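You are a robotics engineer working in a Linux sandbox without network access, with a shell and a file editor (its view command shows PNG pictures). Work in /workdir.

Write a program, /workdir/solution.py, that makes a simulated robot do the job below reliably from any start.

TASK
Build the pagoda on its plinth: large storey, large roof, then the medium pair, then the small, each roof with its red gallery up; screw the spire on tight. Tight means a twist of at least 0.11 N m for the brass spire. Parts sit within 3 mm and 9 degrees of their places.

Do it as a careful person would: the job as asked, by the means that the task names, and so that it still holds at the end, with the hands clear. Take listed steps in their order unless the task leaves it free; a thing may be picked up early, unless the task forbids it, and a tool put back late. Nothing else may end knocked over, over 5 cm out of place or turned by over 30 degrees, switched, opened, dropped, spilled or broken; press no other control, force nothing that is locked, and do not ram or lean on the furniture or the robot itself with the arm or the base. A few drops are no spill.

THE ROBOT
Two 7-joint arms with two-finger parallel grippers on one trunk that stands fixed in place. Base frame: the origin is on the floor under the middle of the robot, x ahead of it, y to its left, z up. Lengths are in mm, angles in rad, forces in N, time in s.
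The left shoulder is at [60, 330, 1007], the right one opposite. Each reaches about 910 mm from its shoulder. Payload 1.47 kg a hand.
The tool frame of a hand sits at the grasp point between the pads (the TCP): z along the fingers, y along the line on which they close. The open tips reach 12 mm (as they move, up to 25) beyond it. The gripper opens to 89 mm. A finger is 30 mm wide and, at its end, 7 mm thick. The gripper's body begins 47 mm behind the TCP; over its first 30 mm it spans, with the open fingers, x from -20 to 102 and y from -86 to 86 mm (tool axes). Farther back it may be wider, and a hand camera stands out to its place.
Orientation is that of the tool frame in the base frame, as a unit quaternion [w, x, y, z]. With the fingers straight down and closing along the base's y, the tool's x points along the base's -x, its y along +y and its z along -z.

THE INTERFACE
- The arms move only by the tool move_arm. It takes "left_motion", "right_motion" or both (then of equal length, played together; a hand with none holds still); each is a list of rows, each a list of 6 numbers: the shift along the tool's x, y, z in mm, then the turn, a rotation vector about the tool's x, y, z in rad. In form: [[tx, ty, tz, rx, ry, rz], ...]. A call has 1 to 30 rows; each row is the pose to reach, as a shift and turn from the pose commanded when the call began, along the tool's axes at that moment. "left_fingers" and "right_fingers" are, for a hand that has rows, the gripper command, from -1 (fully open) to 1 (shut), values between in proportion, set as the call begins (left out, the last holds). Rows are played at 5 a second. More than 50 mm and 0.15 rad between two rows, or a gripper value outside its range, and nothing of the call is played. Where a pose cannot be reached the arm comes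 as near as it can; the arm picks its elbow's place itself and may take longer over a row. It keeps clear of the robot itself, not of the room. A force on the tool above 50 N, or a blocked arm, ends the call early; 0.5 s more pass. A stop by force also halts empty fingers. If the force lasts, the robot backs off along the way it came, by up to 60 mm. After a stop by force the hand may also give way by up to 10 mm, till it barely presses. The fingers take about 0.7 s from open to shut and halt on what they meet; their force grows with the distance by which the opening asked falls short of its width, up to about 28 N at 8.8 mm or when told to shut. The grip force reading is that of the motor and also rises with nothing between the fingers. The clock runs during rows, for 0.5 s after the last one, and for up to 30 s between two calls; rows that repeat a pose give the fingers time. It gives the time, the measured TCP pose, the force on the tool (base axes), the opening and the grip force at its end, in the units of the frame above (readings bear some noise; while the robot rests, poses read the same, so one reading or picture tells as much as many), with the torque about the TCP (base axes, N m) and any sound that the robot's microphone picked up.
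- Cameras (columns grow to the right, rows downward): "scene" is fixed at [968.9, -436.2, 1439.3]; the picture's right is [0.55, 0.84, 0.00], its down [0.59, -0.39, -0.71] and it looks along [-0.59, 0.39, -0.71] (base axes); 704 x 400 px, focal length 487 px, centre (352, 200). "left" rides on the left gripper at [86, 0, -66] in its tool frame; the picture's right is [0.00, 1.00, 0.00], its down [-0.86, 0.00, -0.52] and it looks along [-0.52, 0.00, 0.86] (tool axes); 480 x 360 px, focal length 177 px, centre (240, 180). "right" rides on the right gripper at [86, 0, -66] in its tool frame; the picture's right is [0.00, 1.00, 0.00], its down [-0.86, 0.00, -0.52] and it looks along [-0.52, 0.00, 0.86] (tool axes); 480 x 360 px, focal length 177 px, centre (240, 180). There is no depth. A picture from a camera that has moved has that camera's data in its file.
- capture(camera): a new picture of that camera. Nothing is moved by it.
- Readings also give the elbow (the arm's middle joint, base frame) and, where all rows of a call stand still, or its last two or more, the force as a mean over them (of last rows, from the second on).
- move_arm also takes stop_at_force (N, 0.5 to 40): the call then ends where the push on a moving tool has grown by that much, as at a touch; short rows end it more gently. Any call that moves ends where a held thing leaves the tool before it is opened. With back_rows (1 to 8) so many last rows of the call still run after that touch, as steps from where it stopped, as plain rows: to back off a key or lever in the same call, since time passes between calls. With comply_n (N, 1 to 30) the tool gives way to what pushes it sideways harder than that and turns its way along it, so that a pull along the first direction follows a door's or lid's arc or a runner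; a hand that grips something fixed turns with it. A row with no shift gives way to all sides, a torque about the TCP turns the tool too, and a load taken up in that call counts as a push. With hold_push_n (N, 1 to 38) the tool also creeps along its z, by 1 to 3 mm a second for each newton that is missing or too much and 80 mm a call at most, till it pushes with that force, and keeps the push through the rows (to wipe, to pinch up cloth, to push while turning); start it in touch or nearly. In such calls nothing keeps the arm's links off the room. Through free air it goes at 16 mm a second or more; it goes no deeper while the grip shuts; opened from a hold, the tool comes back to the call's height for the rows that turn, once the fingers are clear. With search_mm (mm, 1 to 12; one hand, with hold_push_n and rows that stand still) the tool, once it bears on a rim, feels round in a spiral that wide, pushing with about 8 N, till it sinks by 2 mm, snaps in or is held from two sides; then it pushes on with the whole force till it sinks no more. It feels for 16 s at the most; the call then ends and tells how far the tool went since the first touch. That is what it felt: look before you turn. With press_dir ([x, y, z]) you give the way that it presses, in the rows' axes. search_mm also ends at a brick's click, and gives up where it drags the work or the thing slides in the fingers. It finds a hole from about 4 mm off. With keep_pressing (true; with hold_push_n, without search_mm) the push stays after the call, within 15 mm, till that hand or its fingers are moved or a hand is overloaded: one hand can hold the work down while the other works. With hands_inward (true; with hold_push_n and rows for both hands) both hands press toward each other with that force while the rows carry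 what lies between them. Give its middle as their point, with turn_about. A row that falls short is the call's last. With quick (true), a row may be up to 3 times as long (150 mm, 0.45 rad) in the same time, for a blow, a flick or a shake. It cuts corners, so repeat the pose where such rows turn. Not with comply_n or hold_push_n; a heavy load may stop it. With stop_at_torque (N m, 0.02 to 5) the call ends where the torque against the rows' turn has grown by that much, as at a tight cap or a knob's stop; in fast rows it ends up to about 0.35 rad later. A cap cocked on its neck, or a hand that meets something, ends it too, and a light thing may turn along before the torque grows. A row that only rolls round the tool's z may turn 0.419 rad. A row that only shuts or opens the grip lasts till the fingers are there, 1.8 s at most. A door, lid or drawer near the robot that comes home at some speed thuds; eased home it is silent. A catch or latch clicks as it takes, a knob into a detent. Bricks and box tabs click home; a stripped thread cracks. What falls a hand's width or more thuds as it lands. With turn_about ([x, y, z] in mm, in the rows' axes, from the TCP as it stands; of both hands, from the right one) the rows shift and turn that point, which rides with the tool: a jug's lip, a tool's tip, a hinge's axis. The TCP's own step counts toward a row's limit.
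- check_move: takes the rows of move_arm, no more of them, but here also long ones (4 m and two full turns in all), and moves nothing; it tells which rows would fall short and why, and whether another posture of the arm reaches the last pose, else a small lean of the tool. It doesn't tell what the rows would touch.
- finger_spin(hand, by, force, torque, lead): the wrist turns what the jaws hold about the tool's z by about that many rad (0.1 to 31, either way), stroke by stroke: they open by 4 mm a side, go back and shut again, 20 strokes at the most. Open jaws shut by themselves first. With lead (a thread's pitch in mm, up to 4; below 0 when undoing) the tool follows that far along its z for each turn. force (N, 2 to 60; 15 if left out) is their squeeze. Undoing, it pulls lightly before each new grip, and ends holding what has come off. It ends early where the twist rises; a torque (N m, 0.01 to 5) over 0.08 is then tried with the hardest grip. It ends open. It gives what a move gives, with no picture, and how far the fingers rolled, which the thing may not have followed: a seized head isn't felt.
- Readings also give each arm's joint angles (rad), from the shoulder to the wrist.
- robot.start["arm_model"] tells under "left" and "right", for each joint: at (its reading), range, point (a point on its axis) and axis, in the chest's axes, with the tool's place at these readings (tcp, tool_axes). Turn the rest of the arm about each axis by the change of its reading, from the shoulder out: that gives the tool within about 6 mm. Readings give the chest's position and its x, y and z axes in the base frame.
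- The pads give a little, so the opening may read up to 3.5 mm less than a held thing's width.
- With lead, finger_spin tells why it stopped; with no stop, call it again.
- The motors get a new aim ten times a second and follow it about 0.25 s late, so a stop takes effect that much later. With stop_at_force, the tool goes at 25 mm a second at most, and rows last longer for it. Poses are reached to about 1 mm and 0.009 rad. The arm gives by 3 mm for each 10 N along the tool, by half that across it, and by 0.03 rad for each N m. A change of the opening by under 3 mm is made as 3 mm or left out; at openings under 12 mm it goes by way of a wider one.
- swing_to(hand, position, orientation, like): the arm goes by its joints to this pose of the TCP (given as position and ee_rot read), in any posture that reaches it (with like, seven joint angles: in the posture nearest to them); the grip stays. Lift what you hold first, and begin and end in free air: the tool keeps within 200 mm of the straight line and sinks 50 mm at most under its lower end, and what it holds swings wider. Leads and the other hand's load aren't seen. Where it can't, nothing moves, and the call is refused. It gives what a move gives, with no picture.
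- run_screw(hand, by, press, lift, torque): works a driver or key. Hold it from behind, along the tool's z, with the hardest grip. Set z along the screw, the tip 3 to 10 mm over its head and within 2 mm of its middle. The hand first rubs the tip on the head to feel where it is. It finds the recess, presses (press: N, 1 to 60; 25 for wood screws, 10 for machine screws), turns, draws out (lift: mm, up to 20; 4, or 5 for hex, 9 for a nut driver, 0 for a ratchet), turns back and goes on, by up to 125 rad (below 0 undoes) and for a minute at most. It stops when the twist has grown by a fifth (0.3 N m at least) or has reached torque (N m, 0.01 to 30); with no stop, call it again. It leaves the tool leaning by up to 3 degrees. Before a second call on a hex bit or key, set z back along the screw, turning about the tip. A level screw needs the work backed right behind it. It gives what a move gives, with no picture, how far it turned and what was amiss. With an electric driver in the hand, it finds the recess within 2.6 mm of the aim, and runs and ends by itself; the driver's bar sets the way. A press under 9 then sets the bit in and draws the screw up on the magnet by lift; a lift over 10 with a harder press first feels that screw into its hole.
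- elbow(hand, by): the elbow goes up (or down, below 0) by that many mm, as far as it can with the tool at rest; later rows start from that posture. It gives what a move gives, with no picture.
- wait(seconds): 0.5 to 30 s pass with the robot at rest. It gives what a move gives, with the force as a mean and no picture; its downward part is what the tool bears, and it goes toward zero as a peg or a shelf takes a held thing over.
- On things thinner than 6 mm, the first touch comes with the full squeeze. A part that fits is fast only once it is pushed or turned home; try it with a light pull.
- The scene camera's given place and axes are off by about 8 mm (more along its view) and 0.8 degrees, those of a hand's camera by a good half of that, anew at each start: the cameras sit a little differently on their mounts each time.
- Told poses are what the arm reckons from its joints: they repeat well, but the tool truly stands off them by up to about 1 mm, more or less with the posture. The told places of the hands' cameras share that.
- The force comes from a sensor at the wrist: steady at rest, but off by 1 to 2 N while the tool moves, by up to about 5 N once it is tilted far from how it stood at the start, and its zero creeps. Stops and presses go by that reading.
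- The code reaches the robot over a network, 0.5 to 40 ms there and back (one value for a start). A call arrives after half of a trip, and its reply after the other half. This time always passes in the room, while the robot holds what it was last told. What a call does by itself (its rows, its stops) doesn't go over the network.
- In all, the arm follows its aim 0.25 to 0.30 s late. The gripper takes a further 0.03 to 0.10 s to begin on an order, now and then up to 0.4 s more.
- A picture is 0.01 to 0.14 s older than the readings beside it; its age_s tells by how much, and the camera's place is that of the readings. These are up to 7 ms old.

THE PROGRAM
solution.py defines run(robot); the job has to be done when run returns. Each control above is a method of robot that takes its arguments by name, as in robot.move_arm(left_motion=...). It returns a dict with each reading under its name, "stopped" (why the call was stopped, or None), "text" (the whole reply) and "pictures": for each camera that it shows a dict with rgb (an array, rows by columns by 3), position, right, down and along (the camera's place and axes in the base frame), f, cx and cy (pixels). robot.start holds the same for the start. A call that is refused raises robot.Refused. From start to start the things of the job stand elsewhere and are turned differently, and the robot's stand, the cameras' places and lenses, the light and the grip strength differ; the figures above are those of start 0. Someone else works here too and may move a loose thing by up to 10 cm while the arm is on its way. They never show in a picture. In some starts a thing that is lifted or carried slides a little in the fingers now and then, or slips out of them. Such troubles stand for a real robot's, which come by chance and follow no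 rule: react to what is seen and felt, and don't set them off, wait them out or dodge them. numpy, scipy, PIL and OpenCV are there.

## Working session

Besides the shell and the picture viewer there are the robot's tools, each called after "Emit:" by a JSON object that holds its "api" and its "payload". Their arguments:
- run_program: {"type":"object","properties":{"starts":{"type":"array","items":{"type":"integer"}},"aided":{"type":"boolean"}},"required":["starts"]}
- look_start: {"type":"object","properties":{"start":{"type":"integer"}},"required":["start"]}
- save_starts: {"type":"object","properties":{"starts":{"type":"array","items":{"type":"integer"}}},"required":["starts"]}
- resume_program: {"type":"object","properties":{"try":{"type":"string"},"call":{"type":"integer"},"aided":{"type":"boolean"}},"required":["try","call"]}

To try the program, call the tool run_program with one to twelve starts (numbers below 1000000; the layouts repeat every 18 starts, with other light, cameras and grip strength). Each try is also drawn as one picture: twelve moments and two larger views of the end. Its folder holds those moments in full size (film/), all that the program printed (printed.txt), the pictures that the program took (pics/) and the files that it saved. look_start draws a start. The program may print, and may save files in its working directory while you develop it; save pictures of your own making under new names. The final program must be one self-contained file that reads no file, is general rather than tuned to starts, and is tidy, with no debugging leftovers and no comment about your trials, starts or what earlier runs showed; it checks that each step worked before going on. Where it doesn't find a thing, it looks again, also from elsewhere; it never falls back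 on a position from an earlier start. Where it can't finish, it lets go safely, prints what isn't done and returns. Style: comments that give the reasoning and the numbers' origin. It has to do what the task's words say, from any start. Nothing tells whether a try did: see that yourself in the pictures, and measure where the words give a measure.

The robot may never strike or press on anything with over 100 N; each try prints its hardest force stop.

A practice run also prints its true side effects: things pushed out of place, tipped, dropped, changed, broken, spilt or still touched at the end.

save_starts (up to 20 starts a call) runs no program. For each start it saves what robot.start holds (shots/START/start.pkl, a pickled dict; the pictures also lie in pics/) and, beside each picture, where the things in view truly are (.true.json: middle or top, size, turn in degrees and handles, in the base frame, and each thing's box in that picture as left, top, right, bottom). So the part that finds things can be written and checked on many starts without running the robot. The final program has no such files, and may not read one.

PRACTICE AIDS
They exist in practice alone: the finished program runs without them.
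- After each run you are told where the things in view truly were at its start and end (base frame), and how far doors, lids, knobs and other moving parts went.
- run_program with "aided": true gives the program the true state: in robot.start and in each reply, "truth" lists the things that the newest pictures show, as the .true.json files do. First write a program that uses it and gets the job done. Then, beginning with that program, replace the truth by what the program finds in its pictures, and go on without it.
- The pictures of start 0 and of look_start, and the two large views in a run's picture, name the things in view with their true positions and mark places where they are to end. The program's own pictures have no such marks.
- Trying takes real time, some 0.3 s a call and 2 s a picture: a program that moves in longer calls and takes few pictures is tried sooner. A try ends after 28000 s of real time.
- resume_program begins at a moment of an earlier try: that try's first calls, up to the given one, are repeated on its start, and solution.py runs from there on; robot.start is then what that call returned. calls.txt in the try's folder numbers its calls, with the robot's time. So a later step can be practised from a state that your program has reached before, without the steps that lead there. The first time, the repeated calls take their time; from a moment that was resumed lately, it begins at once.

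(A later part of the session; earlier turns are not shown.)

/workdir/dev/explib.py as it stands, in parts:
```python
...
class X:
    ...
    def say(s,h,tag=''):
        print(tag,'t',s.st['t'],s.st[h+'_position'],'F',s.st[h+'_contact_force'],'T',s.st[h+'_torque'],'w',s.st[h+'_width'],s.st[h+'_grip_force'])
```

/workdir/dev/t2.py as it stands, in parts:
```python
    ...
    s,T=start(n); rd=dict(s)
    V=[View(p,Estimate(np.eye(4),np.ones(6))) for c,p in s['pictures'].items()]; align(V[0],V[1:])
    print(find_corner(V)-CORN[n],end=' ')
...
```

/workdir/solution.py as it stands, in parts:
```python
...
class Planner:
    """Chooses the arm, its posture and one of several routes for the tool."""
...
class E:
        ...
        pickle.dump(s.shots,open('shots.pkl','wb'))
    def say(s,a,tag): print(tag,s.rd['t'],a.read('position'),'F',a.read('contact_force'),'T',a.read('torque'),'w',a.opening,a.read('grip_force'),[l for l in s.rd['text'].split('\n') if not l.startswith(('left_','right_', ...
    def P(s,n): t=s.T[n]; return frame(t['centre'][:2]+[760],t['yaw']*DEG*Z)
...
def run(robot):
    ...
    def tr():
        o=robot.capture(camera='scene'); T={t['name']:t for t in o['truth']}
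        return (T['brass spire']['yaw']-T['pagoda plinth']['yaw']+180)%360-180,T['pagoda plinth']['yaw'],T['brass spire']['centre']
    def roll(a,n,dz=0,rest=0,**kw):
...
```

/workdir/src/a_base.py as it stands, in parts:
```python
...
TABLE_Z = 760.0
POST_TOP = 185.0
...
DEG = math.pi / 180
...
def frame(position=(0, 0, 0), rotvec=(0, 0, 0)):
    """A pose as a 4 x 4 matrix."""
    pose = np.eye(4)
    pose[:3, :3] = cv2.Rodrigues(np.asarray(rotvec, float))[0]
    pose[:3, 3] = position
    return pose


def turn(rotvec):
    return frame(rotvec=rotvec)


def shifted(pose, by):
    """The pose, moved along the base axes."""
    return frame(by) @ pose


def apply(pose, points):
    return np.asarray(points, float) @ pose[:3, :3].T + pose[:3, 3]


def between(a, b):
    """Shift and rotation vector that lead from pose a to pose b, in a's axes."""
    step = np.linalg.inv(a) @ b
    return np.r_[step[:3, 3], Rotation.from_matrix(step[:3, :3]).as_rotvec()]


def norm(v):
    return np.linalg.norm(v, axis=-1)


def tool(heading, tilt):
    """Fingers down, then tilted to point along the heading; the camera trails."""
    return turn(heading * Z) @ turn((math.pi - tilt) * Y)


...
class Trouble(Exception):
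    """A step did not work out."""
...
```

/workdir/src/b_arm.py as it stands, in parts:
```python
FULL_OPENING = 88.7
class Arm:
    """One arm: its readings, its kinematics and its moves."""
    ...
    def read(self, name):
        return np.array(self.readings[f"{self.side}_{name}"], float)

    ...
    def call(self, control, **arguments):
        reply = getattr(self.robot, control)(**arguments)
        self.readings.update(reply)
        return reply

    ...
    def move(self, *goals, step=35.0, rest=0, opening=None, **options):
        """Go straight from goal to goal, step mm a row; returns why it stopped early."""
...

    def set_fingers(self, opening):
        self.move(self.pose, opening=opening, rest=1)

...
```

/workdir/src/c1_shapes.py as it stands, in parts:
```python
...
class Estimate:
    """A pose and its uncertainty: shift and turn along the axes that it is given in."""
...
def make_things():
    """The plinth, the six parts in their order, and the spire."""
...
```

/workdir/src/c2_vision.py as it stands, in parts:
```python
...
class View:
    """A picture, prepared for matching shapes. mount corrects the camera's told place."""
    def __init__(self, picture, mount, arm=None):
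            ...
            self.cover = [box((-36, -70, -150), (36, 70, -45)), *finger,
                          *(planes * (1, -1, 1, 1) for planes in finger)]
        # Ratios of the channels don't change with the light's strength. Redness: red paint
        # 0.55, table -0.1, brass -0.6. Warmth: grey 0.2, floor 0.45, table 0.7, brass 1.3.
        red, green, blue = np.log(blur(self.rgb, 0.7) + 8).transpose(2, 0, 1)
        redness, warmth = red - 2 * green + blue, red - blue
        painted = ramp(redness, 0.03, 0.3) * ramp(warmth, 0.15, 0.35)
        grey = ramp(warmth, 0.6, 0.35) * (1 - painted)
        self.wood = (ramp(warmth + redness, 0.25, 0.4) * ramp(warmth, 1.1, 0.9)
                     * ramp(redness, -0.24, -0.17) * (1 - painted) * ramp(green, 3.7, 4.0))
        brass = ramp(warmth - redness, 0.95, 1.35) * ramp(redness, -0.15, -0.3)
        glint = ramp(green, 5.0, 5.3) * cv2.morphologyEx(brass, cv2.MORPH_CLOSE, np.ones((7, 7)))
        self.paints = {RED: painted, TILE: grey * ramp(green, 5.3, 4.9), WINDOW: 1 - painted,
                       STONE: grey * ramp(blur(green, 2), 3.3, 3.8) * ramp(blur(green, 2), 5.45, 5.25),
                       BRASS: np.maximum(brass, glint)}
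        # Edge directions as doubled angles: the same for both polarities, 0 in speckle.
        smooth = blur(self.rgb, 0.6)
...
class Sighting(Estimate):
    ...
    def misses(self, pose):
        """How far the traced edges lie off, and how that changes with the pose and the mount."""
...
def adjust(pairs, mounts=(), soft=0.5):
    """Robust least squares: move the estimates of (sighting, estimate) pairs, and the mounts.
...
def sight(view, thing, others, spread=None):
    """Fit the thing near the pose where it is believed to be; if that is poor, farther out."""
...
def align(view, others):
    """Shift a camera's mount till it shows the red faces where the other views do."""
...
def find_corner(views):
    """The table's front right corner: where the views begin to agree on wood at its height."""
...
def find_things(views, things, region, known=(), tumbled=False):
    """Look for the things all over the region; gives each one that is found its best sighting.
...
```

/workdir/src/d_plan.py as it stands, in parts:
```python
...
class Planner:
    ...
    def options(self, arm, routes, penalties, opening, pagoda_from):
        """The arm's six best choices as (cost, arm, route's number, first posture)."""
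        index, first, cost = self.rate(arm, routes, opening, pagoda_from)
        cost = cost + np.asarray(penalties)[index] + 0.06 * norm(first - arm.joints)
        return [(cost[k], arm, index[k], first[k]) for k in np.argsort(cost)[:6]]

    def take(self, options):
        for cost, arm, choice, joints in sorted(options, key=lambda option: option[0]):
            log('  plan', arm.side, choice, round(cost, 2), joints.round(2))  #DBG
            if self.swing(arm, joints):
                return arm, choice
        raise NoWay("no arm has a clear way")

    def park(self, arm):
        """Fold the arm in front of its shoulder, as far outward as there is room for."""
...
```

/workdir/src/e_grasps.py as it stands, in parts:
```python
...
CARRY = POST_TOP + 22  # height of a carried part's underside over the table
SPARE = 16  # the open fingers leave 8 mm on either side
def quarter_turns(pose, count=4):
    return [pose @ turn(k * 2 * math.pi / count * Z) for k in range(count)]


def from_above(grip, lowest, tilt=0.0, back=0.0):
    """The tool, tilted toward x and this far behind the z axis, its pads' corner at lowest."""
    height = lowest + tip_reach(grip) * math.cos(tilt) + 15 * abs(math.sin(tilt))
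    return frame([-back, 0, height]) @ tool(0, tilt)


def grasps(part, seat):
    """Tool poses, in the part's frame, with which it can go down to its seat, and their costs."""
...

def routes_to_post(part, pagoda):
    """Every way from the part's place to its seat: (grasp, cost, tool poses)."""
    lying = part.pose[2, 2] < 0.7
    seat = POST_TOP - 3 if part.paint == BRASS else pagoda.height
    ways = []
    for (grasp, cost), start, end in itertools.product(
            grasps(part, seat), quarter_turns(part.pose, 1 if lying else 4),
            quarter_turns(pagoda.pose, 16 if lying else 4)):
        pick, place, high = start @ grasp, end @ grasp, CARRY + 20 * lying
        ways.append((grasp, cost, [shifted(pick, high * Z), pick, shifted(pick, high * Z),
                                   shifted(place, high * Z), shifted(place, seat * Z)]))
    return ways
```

View /workdir/pics/z.png

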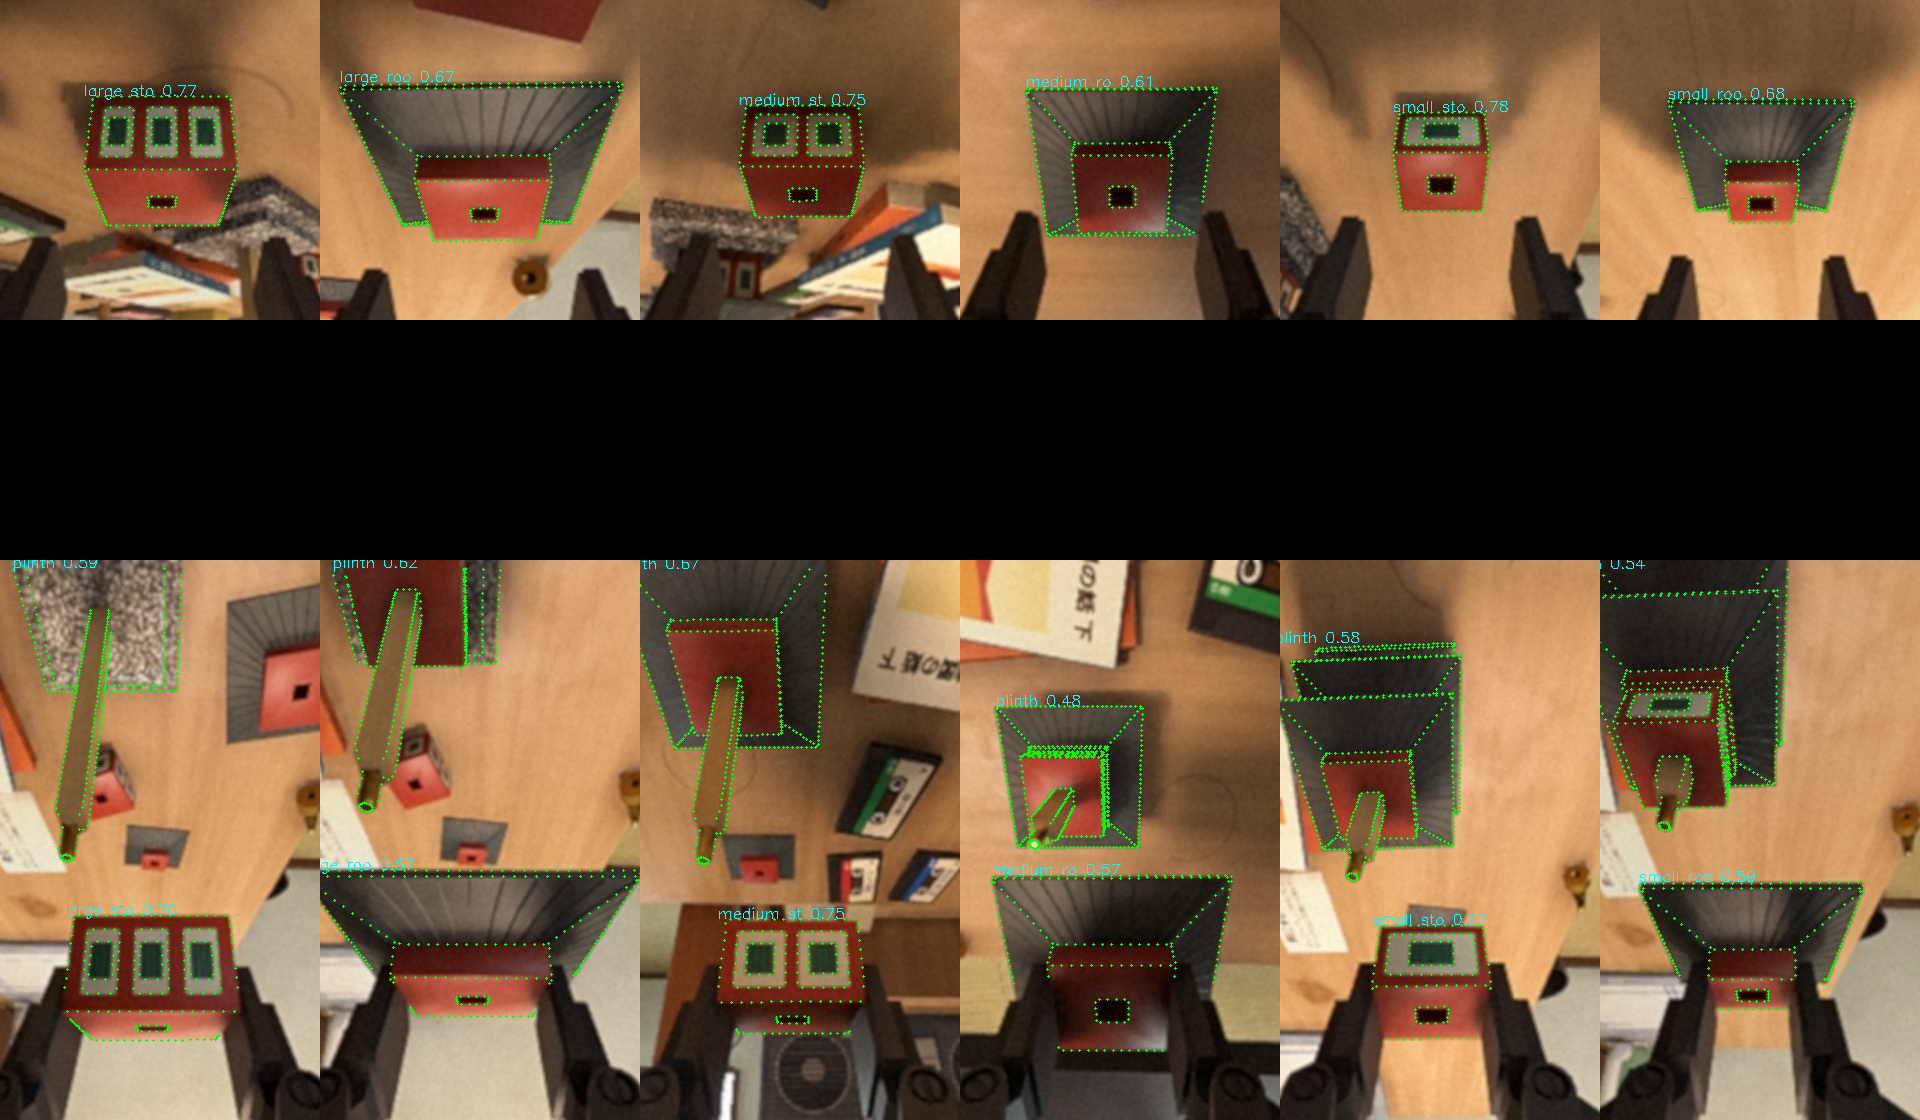

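```bash
cd /workdir && sed -i 's/ramp(warmth + redness, 0.25, 0.4) \* ramp(warmth, 1.1, 0.9)/ramp(warmth, 0.3, 0.5) * ramp(warmth, 1.1, 0.9)/' src/c2_vision.py && python3 - <<'E'
p='src/e_grasps.py'; s=open(p).read()
a=s.index("def routes_to_post")
s=s[:a]+'''def viewpoints(part, foot):
    """Two poses of a held part from which the camera sees past it to the post, in stereo."""
    ahead = 0 if part.paint == BRASS else part.width / 2 - 5
    return [foot @ frame([ahead, aside, CARRY]) for aside in (-28, 28)]


def over_post(part, foot, grasp, seat):
    """The tool's way from the first viewpoint down to the seat."""
    poses = viewpoints(part, foot) + [shifted(foot, CARRY * Z), shifted(foot, seat * Z)]
    return [pose @ grasp for pose in poses]


def routes_to_post(part, pagoda):
    """Every way from the part's place to its seat: (grasp, cost, tool poses)."""
    lying = part.pose[2, 2] < 0.7
    seat = pagoda.height + 6 * lying
    ways = []
    for (grasp, cost), start, foot in itertools.product(
            grasps(part, seat), quarter_turns(part.pose, 1 if lying else 4),
            quarter_turns(pagoda.pose, 16 if lying else 4)):
        above = shifted(start @ grasp, (CARRY + 20 * lying) * Z)
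        ways.append((grasp, cost,
                     [above, start @ grasp, above, *over_post(part, foot, grasp, seat)]))
    return ways


'''
open(p,'w').write(s)
E
cat > src/f_job.py <<'E'
# ---- The job

MOUNT_DOUBT = (5, 5, 5, 0.01, 0.01, 0.01)
ON_TABLE = (4, 4, 0.7, 0.004, 0.004, 0.1)
IN_HAND = (3, 0.5, 3, 0.01, 0.08, 0.01)  # the pads leave it free to slide and to pivot
SEEN = 0.33  # a true fit scores 0.45 to 0.8
STROKE = 4.6  # rad; the wrist rolls 6.1 in all
TIGHT = 0.145  # N m; 0.11 is asked, the reading is good to 0.02, the plinth slides at 0.2


def settled(thing, pose):
    """The pose, put exactly into the nearest of the ways in which the thing rests."""
    rest = min(thing.rests, key=lambda one: abs(one[2, 2] - pose[2, 2]))
    twist = pose[:3, :3] @ rest[:3, :3].T
    level = turn(math.atan2(twist[1, 0], twist[0, 0]) * Z) @ rest
    level[:2, 3] = pose[:2, 3]
    return level


class Job:
    def __init__(self, robot):
        self.robot = robot
        readings = dict(robot.start)
        self.arms = [Arm(robot, side, readings) for side in ("left", "right")]
        self.mounts = {name: Estimate(np.eye(4), MOUNT_DOUBT)
                       for name in ("scene", "left", "right")}
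        self.calibrated = set()
        self.pagoda, *self.loose = make_things()
        self.spire = self.loose[-1]
        self.tiers = [(10, POST_TOP), (88, 22)]  # widths and tops of the pagoda's bulk
        self.planner = self.region = None

    # Looking

    def look(self, arm=None):
        name = arm.side if arm else "scene"
        return View(self.robot.capture(camera=name)["pictures"][name], self.mounts[name], arm)

    @property
    def things(self):
        return [thing for thing in (self.pagoda, *self.loose) if thing.pose is not None]

    def measure(self, views, thing):
        """Refine a thing's pose from the views; False if it isn't near where it was."""
        if thing.holder:
            thing.set(thing.pose, IN_HAND)
        else:
            thing.set(settled(thing, thing.pose), ON_TABLE)
        sightings = [sight(view, thing, self.things) for view in views]
        note(self, sightings)  #DBG
        if min(sighting.quality for sighting in sightings) < SEEN:
            log('  NOT SEEN', thing.name, [round(s.quality, 2) for s in sightings])  #DBG
            return False
        adjust([(sighting, thing) for sighting in sightings])
        report(self, thing, sightings)  #DBG
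        return max(np.median(np.abs(one.misses(thing.pose)[0])) for one in sightings) < 1

    def overlook(self, centre, arm=None):
        """Take three pictures from above, the hand turned by 60 degrees between them."""
        routes, costs = [], []
        for heading, (x, y) in itertools.product(
                range(0, 360, 45), ((0, 0), (-90, 0), (-60, 120), (-60, -120))):
            above = frame([centre[0] + x, centre[1] + y, TABLE_Z + 270])
            routes.append([above @ tool((heading + 60 * k) * DEG, 0) @ frame([20, 0, 0])
                           for k in (-1, 0, 1)])
            costs.append(math.hypot(x, y) / 150)
        self.mark_obstacles()
        if arm:
            _, choice = self.planner.take(self.planner.options(arm, routes, costs, arm.opening, 9))
        else:
            arm, choice = self.planner.begin(routes, costs, FULL_OPENING)
        views = []
        for pose in routes[choice]:
            arm.go(pose, opening=FULL_OPENING, rest=1)
            views.append(self.look(arm))
        return views

    def calibrate(self, arm):
        """Find how the cameras truly sit: only then do turned views agree on the things."""
        views = self.overlook(self.pagoda.middle, arm) + [self.look()]
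        for thing in self.things:
            thing.set(settled(thing, thing.pose), (10, 10, 0.5, 0.002, 0.002, 0.1))
        pairs = [(sight(view, thing, self.things, (8, 8, 4, 0.01, 0.01, 0.08)), thing)
                 for view in views for thing in self.things]
        note(self, [s for s, _ in pairs])  #DBG
        pairs = [pair for pair in pairs if pair[0].quality > 0.42 and pair[0].showing > 0.5]
        mounts = self.mounts[arm.side], self.mounts["scene"]
        for _ in range(2):  # the second time without things that were misread or moved
            for mount in mounts:
                mount.set(mount.pose, MOUNT_DOUBT)
            adjust(pairs, mounts)
            log('  calib', len(pairs), 'mount', between(np.eye(4), mounts[0].pose) * [1, 1, 1, 1e3, 1e3, 1e3], np.sqrt(np.diag(mounts[0].covariance))[:3], 'res', np.percentile([np.median(np.abs(one.misses(thing.pose)[0])) for one, thing in pairs], [50, 90, 100]))  #DBG
            pairs = [(one, thing) for one, thing in pairs
                     if np.median(np.abs(one.misses(thing.pose)[0])) < 0.7]
        if np.diag(mounts[0].covariance).max() > 1:
            raise Trouble(f"the {arm.side} camera could not be calibrated")
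        self.calibrated.add(arm)

    def adopt(self, found):
        for thing, sighting in found.items():
            thing.set(settled(thing, sighting.pose), ON_TABLE)

    def search(self, thing):
        """Look for a lost thing all over the table, from one place after another."""
        def pictures():
            yield [self.look(), self.look(self.planner.active)]
            for y in (250, 500, 100, 750):
                try:
                    yield self.overlook(self.region[0] + (200, y))[::2] + [self.look()]
                except NoWay:
                    continue

        for views in pictures():
            known = [other for other in self.things if other is not thing]
            found = find_things(views, [thing], self.region, known, tumbled=True)
            log('  search', thing.name, np.sort(find_things.table[0])[::-1][:3])  #DBG
            if found:
                return self.adopt(found)
        raise Trouble(f"the {thing.name} is not to be found")

    def survey(self):
        pictures = self.robot.start["pictures"]
        views = [View(pictures[arm.side], self.mounts[arm.side], arm) for arm in self.arms]
        views.append(View(pictures["scene"], self.mounts["scene"]))
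        align(views[2], views[:2])
        corner = find_corner(views)
        self.region = np.array([corner - 30, corner + (450, 900)])
        self.planner = Planner(self.arms, corner)
        self.adopt(find_things(views, [self.pagoda, *self.loose], self.region))
        log('corner', corner, 'found', len(self.things))  #DBG
        self.mark_obstacles()
        self.planner.park(self.arms[1])
        for thing in (self.pagoda, *self.loose):
            if thing.pose is None:
                self.search(thing)
        self.calibrate(self.planner.active)

    # Moving parts

    def mark_obstacles(self, but=None):
        self.planner.loose = [part.bounds for part in self.loose
                              if part is not but and part.pose is not None]
        if self.pagoda.pose is not None:
            self.planner.pagoda = [(self.pagoda.pose, (width / 2, width / 2, top))
                                   for width, top in self.tiers]

    def plan(self, part, ways, opening, pagoda_from):
        """Bring an arm with a calibrated camera to the start of the best of the ways."""
        while True:
            self.mark_obstacles(but=part)
            grips, costs, routes = zip(*ways())
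            arm, choice = self.planner.begin(routes, costs, opening, pagoda_from)
            if arm in self.calibrated:
                return arm, grips[choice], routes[choice]
            self.calibrate(arm)

    def pick(self, arm, part, grasp, planned):
        """Come down on the part, looking twice on the way as it may be moved, and grip it."""
        part.pose = planned @ np.linalg.inv(grasp)
        for height in (100, 32):
            arm.go(shifted(part.pose @ grasp, height * Z), opening=part.grip + SPARE, rest=1)
            if not self.measure([self.look(arm)], part):
                raise Lost(part)
            part.pose = settled(part, part.pose)
            change = between(planned, part.pose @ grasp)
            if norm(change[:3]) > 10 or norm(change[3:]) > 0.2:
                raise Trouble(f"the {part.name} has moved")
        goal = part.pose @ grasp
        arm.go(shifted(goal, 28 * Z), goal, step=5, stop_at_force=5)
        arm.set_fingers(0)
        log('  grip', arm.opening, arm.read('grip_force'))  #DBG
        if abs(arm.opening - part.grip) > 1.8:  # the widths lie 2.7 mm or more apart
            arm.set_fingers(part.grip + SPARE)
            raise Lost(part)
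        part.holder, part.pose = arm, np.linalg.inv(grasp)

    def aim(self, arm, part, foot):
        """Measure the held part and the pagoda in the same two pictures; returns the post's foot."""
        views = []
        facing = np.linalg.inv(self.pagoda.pose) @ foot
        for pose in viewpoints(part, foot):
            arm.go(pose @ np.linalg.inv(part.pose), rest=1)
            views.append(self.look(arm))
        if not self.measure(views, self.pagoda):
            raise Lost(self.pagoda)
        if not self.measure(views[1:], part):
            raise Trouble(f"the {part.name} sits askew in the fingers")
        # The post is plumb, and what is measured best is the place of its top.
        top = apply(self.pagoda.pose, POST_TOP * Z)
        foot = settled(self.pagoda, self.pagoda.pose @ facing)
        foot[:3, 3] = top - POST_TOP * Z
        return foot

    def lower(self, arm, part, foot, height, step, force=4):
        """Lower the held part along the post; returns the height at which it ends."""
        stopped = arm.move(shifted(foot, height * Z) @ np.linalg.inv(part.pose),
                           step=step, stop_at_force=force)
        log('   lower', height, '->', round((arm.pose @ part.pose - foot)[2, 3], 1), arm.read('contact_force'), (stopped or '')[:70])  #DBG
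        if abs(arm.opening - part.grip) > 3:
            raise Lost(part)
        return (arm.pose @ part.pose - foot)[2, 3]

    def thread(self, arm, part, foot):
        """Slowly over stud and taper (they end at 165), briskly down, slowly onto the seat."""
        seat = self.pagoda.height
        for twist, force in ((0, 4), (3, 6), (-3, 6), (0, 9)):
            twisted = foot @ turn(twist * DEG * Z)
            height = self.lower(arm, part, twisted, 160, 1.5, force)
            if height < 162:
                break
            if height > POST_TOP - 4:  # it stands on the stud: the hole was missed
                return False
            arm.go(shifted(arm.pose, 3 * Z))
        else:
            return False
        for force in (4, 7):
            if height > seat + 8:
                height = self.lower(arm, part, twisted, seat + 5, 5, force)
        return height < seat + 10 and self.lower(arm, part, twisted, seat - 3, 1) < seat + 2

    def perch(self, arm, part, foot):
        """Set the spire on the stud; it sinks 4 mm before the thread begins."""
        for aside in ((0, 0), (1.5, 0), (-1.5, 0), (0, 1.5), (0, -1.5)):
            moved = foot @ frame([*aside, 0])
            arm.go(shifted(moved, (POST_TOP + 3) * Z) @ np.linalg.inv(part.pose))
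            if self.lower(arm, part, moved, POST_TOP - 8, 0.7, 3) < POST_TOP - 2.5:
                return True
            arm.go(shifted(arm.pose, 3 * Z))
        return False

    def place(self, part):
        """Fetch the part, put it on the post and check that it sits there."""
        arm, grasp, route = self.plan(part, lambda: routes_to_post(part, self.pagoda),
                                      part.grip + SPARE, 5)
        self.pick(arm, part, grasp, route[1])
        arm.go(shifted(arm.pose, 20 * Z), step=8)
        arm.go(route[2])
        foot = settled(self.pagoda, route[-1] @ np.linalg.inv(grasp))
        for _ in range(3):
            foot = self.aim(arm, part, foot)
            above = shifted(foot, CARRY * Z) @ np.linalg.inv(part.pose)
            arm.go(above, shifted(above, (POST_TOP + 5 - CARRY) * Z), step=15, rest=1)
            if (self.perch if part is self.spire else self.thread)(arm, part, foot):
                break
            arm.go(above, step=5, stop_at_force=4)
        else:
            raise Trouble(f"the {part.name} does not go onto the post")
        arm.set_fingers(part.grip + SPARE)
        part.holder, part.pose = None, arm.pose @ part.pose
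        if part is self.spire:
            arm.go(arm.pose @ frame(-70 * Z), step=15)
        else:
            arm.go(above, step=20, rest=1)
        self.check_seated(self.look(arm), part)

    def check_seated(self, view, part):
        self.measure([view], self.pagoda)
        part.set(part.pose, (2, 2, 2, 0.02, 0.02, 0.05))
        sighting = sight(view, part, self.things)
        note(self, [sighting])  #DBG
        off = between(self.pagoda.pose @ frame(self.pagoda.height * Z), sighting.pose)
        log('  seated', round(sighting.quality, 2), off[:3])  #DBG
        if sighting.quality < SEEN or norm(off[:2]) > 3 or abs(off[2]) > 8:
            raise Lost(part)
        self.loose.remove(part)
        if part is not self.spire:
            self.pagoda.shape.add(part.shape, self.pagoda.height)
            self.tiers += [(part.width, self.pagoda.height + 4),
                           (part.grip, self.pagoda.height + part.height)]
            self.pagoda.height += part.height

    def rise(self, arm):
        arm.go(shifted(arm.pose, max(0, TABLE_Z + 290 - arm.pose[2, 3]) * Z), step=25)

    # Screwing

    def screw(self):
        def ways():
            for foot in quarter_turns(settled(self.pagoda, self.pagoda.pose), 18):
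                low = shifted(foot, self.pagoda.height * Z) @ from_above(self.spire.grip, 6.5)
                yield None, 0, [shifted(low, 85 * Z)] + [
                    low @ turn(STROKE * k / 3 * Z) for k in range(4)]

        self.tiers += [(26, POST_TOP + 18), (15, POST_TOP + 68)]
        self.rise(self.planner.active)
        arm, _, route = self.plan(None, ways, 42, 0)
        arm.go(route[0], opening=42, rest=1)
        if not self.measure([self.look(arm)], self.pagoda):
            raise Lost(self.pagoda)
        begin = route[1].copy()
        begin[:2, 3] = apply(self.pagoda.pose, POST_TOP * Z)[:2]
        arm.go(shifted(begin, 80 * Z), begin, step=5, stop_at_force=4)
        for stroke in range(10):
            zero = self.robot.wait(seconds=0.5)
            arm.set_fingers(0)
            f = self.robot.wait(seconds=0.5)
            push = (np.array(f[arm.side + '_contact_force']) - zero[arm.side + '_contact_force']) @ arm.pose[:3, :3]
            w = arm.opening
            stopped = arm.roll(STROKE, 0.2, lead=1, stop_at_torque=0.07)
            turned = between(begin, arm.pose)[5] % (2 * math.pi)
            log('  stroke', w, push, round(turned, 2), arm.read('torque')[2], (stopped or '')[:60])  #DBG
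            arm.set_fingers(38)
            arm.roll(-turned, 0.4)
            arm.go(begin)
            if stopped:
                break
        for grip in range(3):
            self.measure([self.look(arm)], self.pagoda)
            zero = self.robot.wait(seconds=0.5)
            arm.set_fingers(0)
            if arm.opening > 25.4:
                arm.set_fingers(38)
                arm.roll(0.31, 0.2)
                arm.set_fingers(0)
            twists = []
            for _ in range(8):
                arm.roll(0.04, 0.04, rest=3)
                twists.append(arm.read("torque")[2] - zero[arm.side + '_torque'][2])
                if sum(twist >= TIGHT for twist in twists) >= 2:
                    break
            log('  tighten', arm.opening, np.array(twists), (arm.read('contact_force') - zero[arm.side + '_contact_force']) @ arm.pose[:3, :3])  #DBG
            arm.set_fingers(38)
            if sum(twist >= TIGHT for twist in twists) >= 2:
                break
        self.measure([self.look(arm)], self.pagoda)
        self.rise(arm)

    def build(self):
        self.survey()
        while self.loose:
            part = self.loose[0]
            log(part.name)  #DBG
            for _ in range(4):
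                try:
                    self.place(part)
                    break
                except Trouble as trouble:
                    log('TROUBLE', trouble)  #DBG
                    arm = self.planner.active
                    if part.holder and abs(arm.opening - part.grip) < 3:
                        raise
                    if part.holder:
                        part.holder, part.pose = None, None
                    self.rise(arm)
                    self.search(part)
        self.screw()


def run(robot):
    robot = Spy(robot)  #DBG
    job = Job(robot)
    try:
        job.build()
    except (Trouble, robot.Refused) as trouble:
        print("Not finished:", trouble)
    finally:  #DBG
        robot.dump()  #DBG
E
python3 - <<'E'
p='src/a_base.py'; s=open(p).read()
s=s.rstrip()+'''


class Lost(Trouble):
    """A thing is not where it should be."""

    def __init__(self, thing):
        super().__init__(f"the {thing.name} is not where it should be")
        self.thing = thing


'''
open(p,'w').write(s)
p='src/b_arm.py'; s=open(p).read()
s=s.replace('''    def set_fingers(''','''    def go(self, *goals, **options):
        """A move that nothing should stop."""
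        stopped = self.move(*goals, **options)
        if stopped:
            raise Trouble(stopped)

    def roll(self, angle, step, lead=0, rest=0, **options):
        """Turn about the tool's z, step rad a row, advancing lead mm a turn."""
        count = max(1, math.ceil(abs(angle) / step))
        rows = [[0, 0, lead * part / (2 * math.pi), 0, 0, part]
                for part in np.linspace(0, angle, count + 1)[1:].tolist()]
        options[self.side + "_motion"] = rows + rows[-1:] * rest
        return self.call("move_arm", **options)["stopped"]

    def set_fingers(''')
open(p,'w').write(s)
E
cat > src/z_dbg.py <<'E'


import pickle, time
np.set_printoptions(precision=2, suppress=True, linewidth=200)
LOG, NOTES, BRIEF = [], [], []
def log(*a):
    line = ' '.join(str(v) for v in a)
    LOG.append('%3d %4.0f ' % (Spy.calls, Spy.t) + line)
    if any(k in line for k in ('TROUBLE', 'tighten', 'NOT SEEN', 'refused')): print(LOG[-1][:170])
class Spy:
    calls, t, T = 0, 0, {}
    def __init__(s, r):
        s.r, s.start, s.Refused, s.pics = r, r.start, r.Refused, []
        Spy.T.update({t['name']: t for t in r.start.get('truth', [])})
    def __getattr__(s, n):
        def f(**kw):
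            o = getattr(s.r, n)(**kw); Spy.calls += 1; Spy.t = o.get('t', Spy.t)
            Spy.T.update({t['name']: t for t in o.get('truth') or []})
            if n != 'capture':
                x = [l for l in o['text'].split('\n') if l and not l.startswith(('left_', 'right_', 't:', 'chest', 'left joints', 'right joints')) and 'mean' not in l]
                if x: log('     >', n, ' | '.join(x)[:260])
            return o
        return f
    def dump(s):
        open('log.txt', 'w').write('\n'.join(LOG) + '\n')
        pickle.dump(NOTES, open('notes.pkl', 'wb')); print('calls', Spy.calls, 't', Spy.t, 'cpu', round(time.process_time()))
def note(job, sightings):
    for g in sightings:
        v = g.view
        if not hasattr(v, 'rec'):
            v.rec = dict(rgb=v.rgb.astype(np.uint8), f=v.f, centre=v.centre, told=v.told, hand=v.hand, cover=v.cover, cam=[k for k, m in job.mounts.items() if m is v.mount][0])
    NOTES.append([dict(view=g.view.rec, mount=g.view.mount.pose, name=g.thing.name, held=bool(g.thing.holder), pose=g.pose, prior=g.thing.pose, quality=g.quality, showing=g.showing, call=Spy.calls, height=job.pagoda.height, truth=dict(Spy.T), others=[(t.name, t.pose, bool(t.holder)) for t in job.things]) for g in sightings])
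def report(job, thing, sightings):
    name = {'plinth': 'pagoda plinth', 'spire': 'brass spire'}.get(thing.name) or thing.name.replace(' ', ' pagoda ')
    pose = sightings[-1].view.hand @ thing.pose if thing.holder else thing.pose
    c = apply(pose, (92.5 if thing is job.pagoda else thing.height / 2) * Z); t = Spy.T.get(name)
    p = NOTES[-1][0]['prior']
    log('  saw', thing.name, np.array([s.quality for s in sightings]), 'res', np.array([np.median(np.abs(s.misses(thing.pose)[0])) for s in sightings]), 'moved', (thing.pose - p)[:3, 3].round(1), (Rotation.from_matrix(thing.pose[:3, :3] @ p[:3, :3].T).as_rotvec() / DEG).round(1), *(('err', (c - t['centre']).round(1)) if t else ()))
E
cat > build.sh <<'E'
#!/bin/sh
# ./build.sh -> debug build; ./build.sh final -> tidy build
cd /workdir
if [ "$1" = final ]; then cat src/[a-y]*.py | grep -v '#DBG' > solution.py; else cat src/*.py > solution.py; fi
python3 -m py_compile solution.py; wc -l solution.py
E
chmod +x build.sh; ./build.sh; python3 dev/t2.py | head -1
```

```text
1355 solution.py
[ 0. -1.] [-9.  5.] [-5.  1.] [-3.  3.] [-1.  9.] [ 0. -1.] [ 7. 11.] [-3. -1.] [-12.  -6.] [-7. 11.] [2. 8.] [-1.  4.] [-3.  5.] [-4. 43.] [-8.  5.] [-12.   1.] [3. 8.] [-3. 19.] 
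```

Emit:
{"api": "run_program", "payload": {"starts": [3,0], "aided": true}}

```text
start 3: the program ran to its end; ended at 289 s after 181 calls; force stops 0; side effects: pagoda spire is still touched; picture: runs/014_start3/film.png
truly, at the start (base frame, mm): pagoda plinth middle [582.0, -12.0, 853.0], turned -95.0 degrees; large pagoda storey middle [460.0, -108.0, 776.0], turned -98.0 degrees; large pagoda roof middle [543.0, 121.0, 772.0], turned 21.0 degrees; medium pagoda storey middle [486.0, 229.0, 774.0], turned -91.0 degrees; medium pagoda roof middle [562.0, -178.0, 772.0], turned 103.0 degrees; small pagoda storey middle [437.0, -197.0, 772.0], turned -30.0 degrees; small pagoda roof middle [471.0, -6.0, 772.0], turned -92.0 degrees; brass spire middle [558.0, 236.0, 769.0], turned -148.0 degrees; cassette middle [690.0, -210.0, 764.0], turned -82.0 degrees; new paperback middle [708.0, 92.0, 782.0], turned -97.0 degrees; cassette middle [695.0, -80.0, 764.0], turned -100.0 degrees; paperback book middle [705.0, 90.0, 768.0], turned -84.0 degrees; recipe card middle [695.0, 260.0, 761.0], turned -86.0 degrees; eject key middle [721.0, -434.0, 905.0], slid to -0.0 (shut 0.0, open 8.0); right bench drawer middle [589.0, 85.0, 645.0], slid to 0.0 (shut 0.0, open 320.0); cassette middle [780.0, -205.0, 764.0], turned -95.0 degrees
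truly, at the end (base frame, mm): pagoda plinth middle [586.0, -9.0, 853.0], turned -90.0 degrees; large pagoda roof middle [586.0, -9.0, 825.0], turned 1.0 degrees; medium pagoda roof middle [586.0, -9.0, 876.0], turned 90.0 degrees; small pagoda roof middle [586.0, -9.0, 924.0], turned -92.0 degrees; brass spire middle [576.0, 18.0, 1001.0], turned 112.0 degrees; new paperback middle [708.0, 92.0, 782.0], turned -97.0 degrees; paperback book middle [705.0, 90.0, 768.0], turned -84.0 degrees; cassette middle [695.0, -80.0, 764.0], turned -100.0 degrees; disc player play key middle [825.0, -65.0, 801.0], slid to -0.0 (shut 0.0, open 2.0); cassette middle [690.0, -210.0, 764.0], turned -82.0 degrees; disc player skip key middle [825.0, -94.0, 801.0], slid to -0.0 (shut 0.0, open 2.0); disc player open catch middle [850.0, -70.0, 807.0], slid to -0.0 (shut 0.0, open 6.0); recipe card middle [695.0, 260.0, 761.0], turned -86.0 degrees; cassette middle [780.0, -205.0, 764.0], turned -95.0 degrees; rubber stamp middle [850.0, 160.0, 799.0], turned -90.0 degrees; disc player middle [910.0, -30.0, 785.0], turned -90.0 degrees
truly, parts that move: eject key slides from 0 (shut) to 8 (open) mm: -0 at the start, -0 to -0 on the way, -0 at the end; right bench drawer slides from 0 (shut) to 320 (open) mm: 0 at the start, 0 to 0 on the way, 0 at the end; disc player open catch slides from 0 (shut) to 6 (open) mm: -0 at the start, -0 to -0 on the way, -0 at the end; disc player play key slides from 0 (shut) to 2 (open) mm: -0 at the start, -0 to -0 on the way, -0 at the end; disc player skip key slides from 0 (shut) to 2 (open) mm: -0 at the start, -0 to -0 on the way, -0 at the end; disc player lid turns from 0 (shut) to 100 (open) degrees: 0.1 at the start, 0.1 to 0.1 on the way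, 0.1 at the end; radio play key slides from 0 (shut) to 2 (open) mm: -0 at the start, -0 to -0 on the way, -0 at the end; radio tuning dial turns from 0 (shut) to 280 (open) degrees: 0 at the start, 0 to 0 on the way, 0 at the end
181  289   NOT SEEN plinth [0.0, 0.0]
181  289 TROUBLE the plinth is not where it should be
Not finished: the plinth is not where it should be
calls 181 t 289.1 cpu 27

start 0: the program ran to its end; ended at 304 s after 184 calls; force stops 0; side effects: pagoda spire is still touched; picture: runs/014_start0/film.png
truly, at the start (base frame, mm): pagoda plinth middle [603.0, -128.0, 853.0], turned -83.0 degrees; large pagoda storey middle [603.0, -324.0, 776.0], turned -166.0 degrees; large pagoda roof middle [611.0, 12.0, 772.0], turned -87.0 degrees; medium pagoda storey middle [481.0, 41.0, 774.0], turned -8.0 degrees; medium pagoda roof middle [620.0, -235.0, 772.0], turned -90.0 degrees; small pagoda storey middle [498.0, -287.0, 772.0], turned 117.0 degrees; small pagoda roof middle [495.0, -86.0, 772.0], turned -96.0 degrees; brass spire middle [603.0, 120.0, 769.0], turned -79.0 degrees; recipe card middle [745.0, 160.0, 761.0], turned -86.0 degrees; new paperback middle [758.0, -8.0, 782.0], turned -97.0 degrees; paperback book middle [755.0, -10.0, 768.0], turned -84.0 degrees; cassette middle [740.0, -310.0, 764.0], turned -82.0 degrees
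truly, at the end (base frame, mm): pagoda plinth middle [603.0, -128.0, 853.0], turned -83.0 degrees; large pagoda roof middle [603.0, -128.0, 825.0], turned -173.0 degrees; medium pagoda roof middle [603.0, -128.0, 876.0], turned -83.0 degrees; small pagoda roof middle [603.0, -128.0, 924.0], turned -170.0 degrees; brass spire middle [631.0, -135.0, 1003.0], turned -16.0 degrees; cassette middle [745.0, -180.0, 764.0], turned -100.0 degrees; new paperback middle [758.0, -8.0, 782.0], turned -97.0 degrees; paperback book middle [755.0, -10.0, 768.0], turned -84.0 degrees; cassette middle [740.0, -310.0, 764.0], turned -82.0 degrees; disc player skip key middle [875.0, -194.0, 801.0], slid to -0.0 (shut 0.0, open 2.0); cassette middle [830.0, -305.0, 764.0], turned -95.0 degrees; recipe card middle [745.0, 160.0, 761.0], turned -86.0 degrees; rubber stamp middle [900.0, 60.0, 799.0], turned -90.0 degrees; disc player middle [960.0, -130.0, 785.0], turned -90.0 degrees; disc player lid middle [979.0, -130.0, 813.0], turned to 0.1 degrees (shut 0.0, open 100.0); recipe card middle [845.0, 175.0, 761.0], turned -93.0 degrees
truly, parts that move: right bench drawer slides from 0 (shut) to 320 (open) mm: 0 at the start, 0 to 0 on the way, 0 at the end; disc player play key slides from 0 (shut) to 2 (open) mm: -0 at the start, -0 to -0 on the way, -0 at the end; disc player skip key slides from 0 (shut) to 2 (open) mm: -0 at the start, -0 to -0 on the way, -0 at the end; disc player open catch slides from 0 (shut) to 6 (open) mm: -0 at the start, -0 to -0 on the way, -0 at the end; cassette tray slides from 0 (shut) to 86 (open) mm: 0.3 at the start, 0.3 to 0.3 on the way, 0.3 at the end; eject key slides from 0 (shut) to 8 (open) mm: -0 at the start, -0 to -0 on the way, -0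 at the end; radio rewind key slides from 0 (shut) to 2 (open) mm: -0 at the start, -0 to -0 on the way, -0 at the end; disc player lid turns from 0 (shut) to 100 (open) degrees: 0.1 at the start, 0.1 to 0.1 on the way, 0.1 at the end
184  304   NOT SEEN plinth [0.0, 0.0]
184  304 TROUBLE the plinth is not where it should be
Not finished: the plinth is not where it should be
calls 184 t 303.5 cpu 29
```

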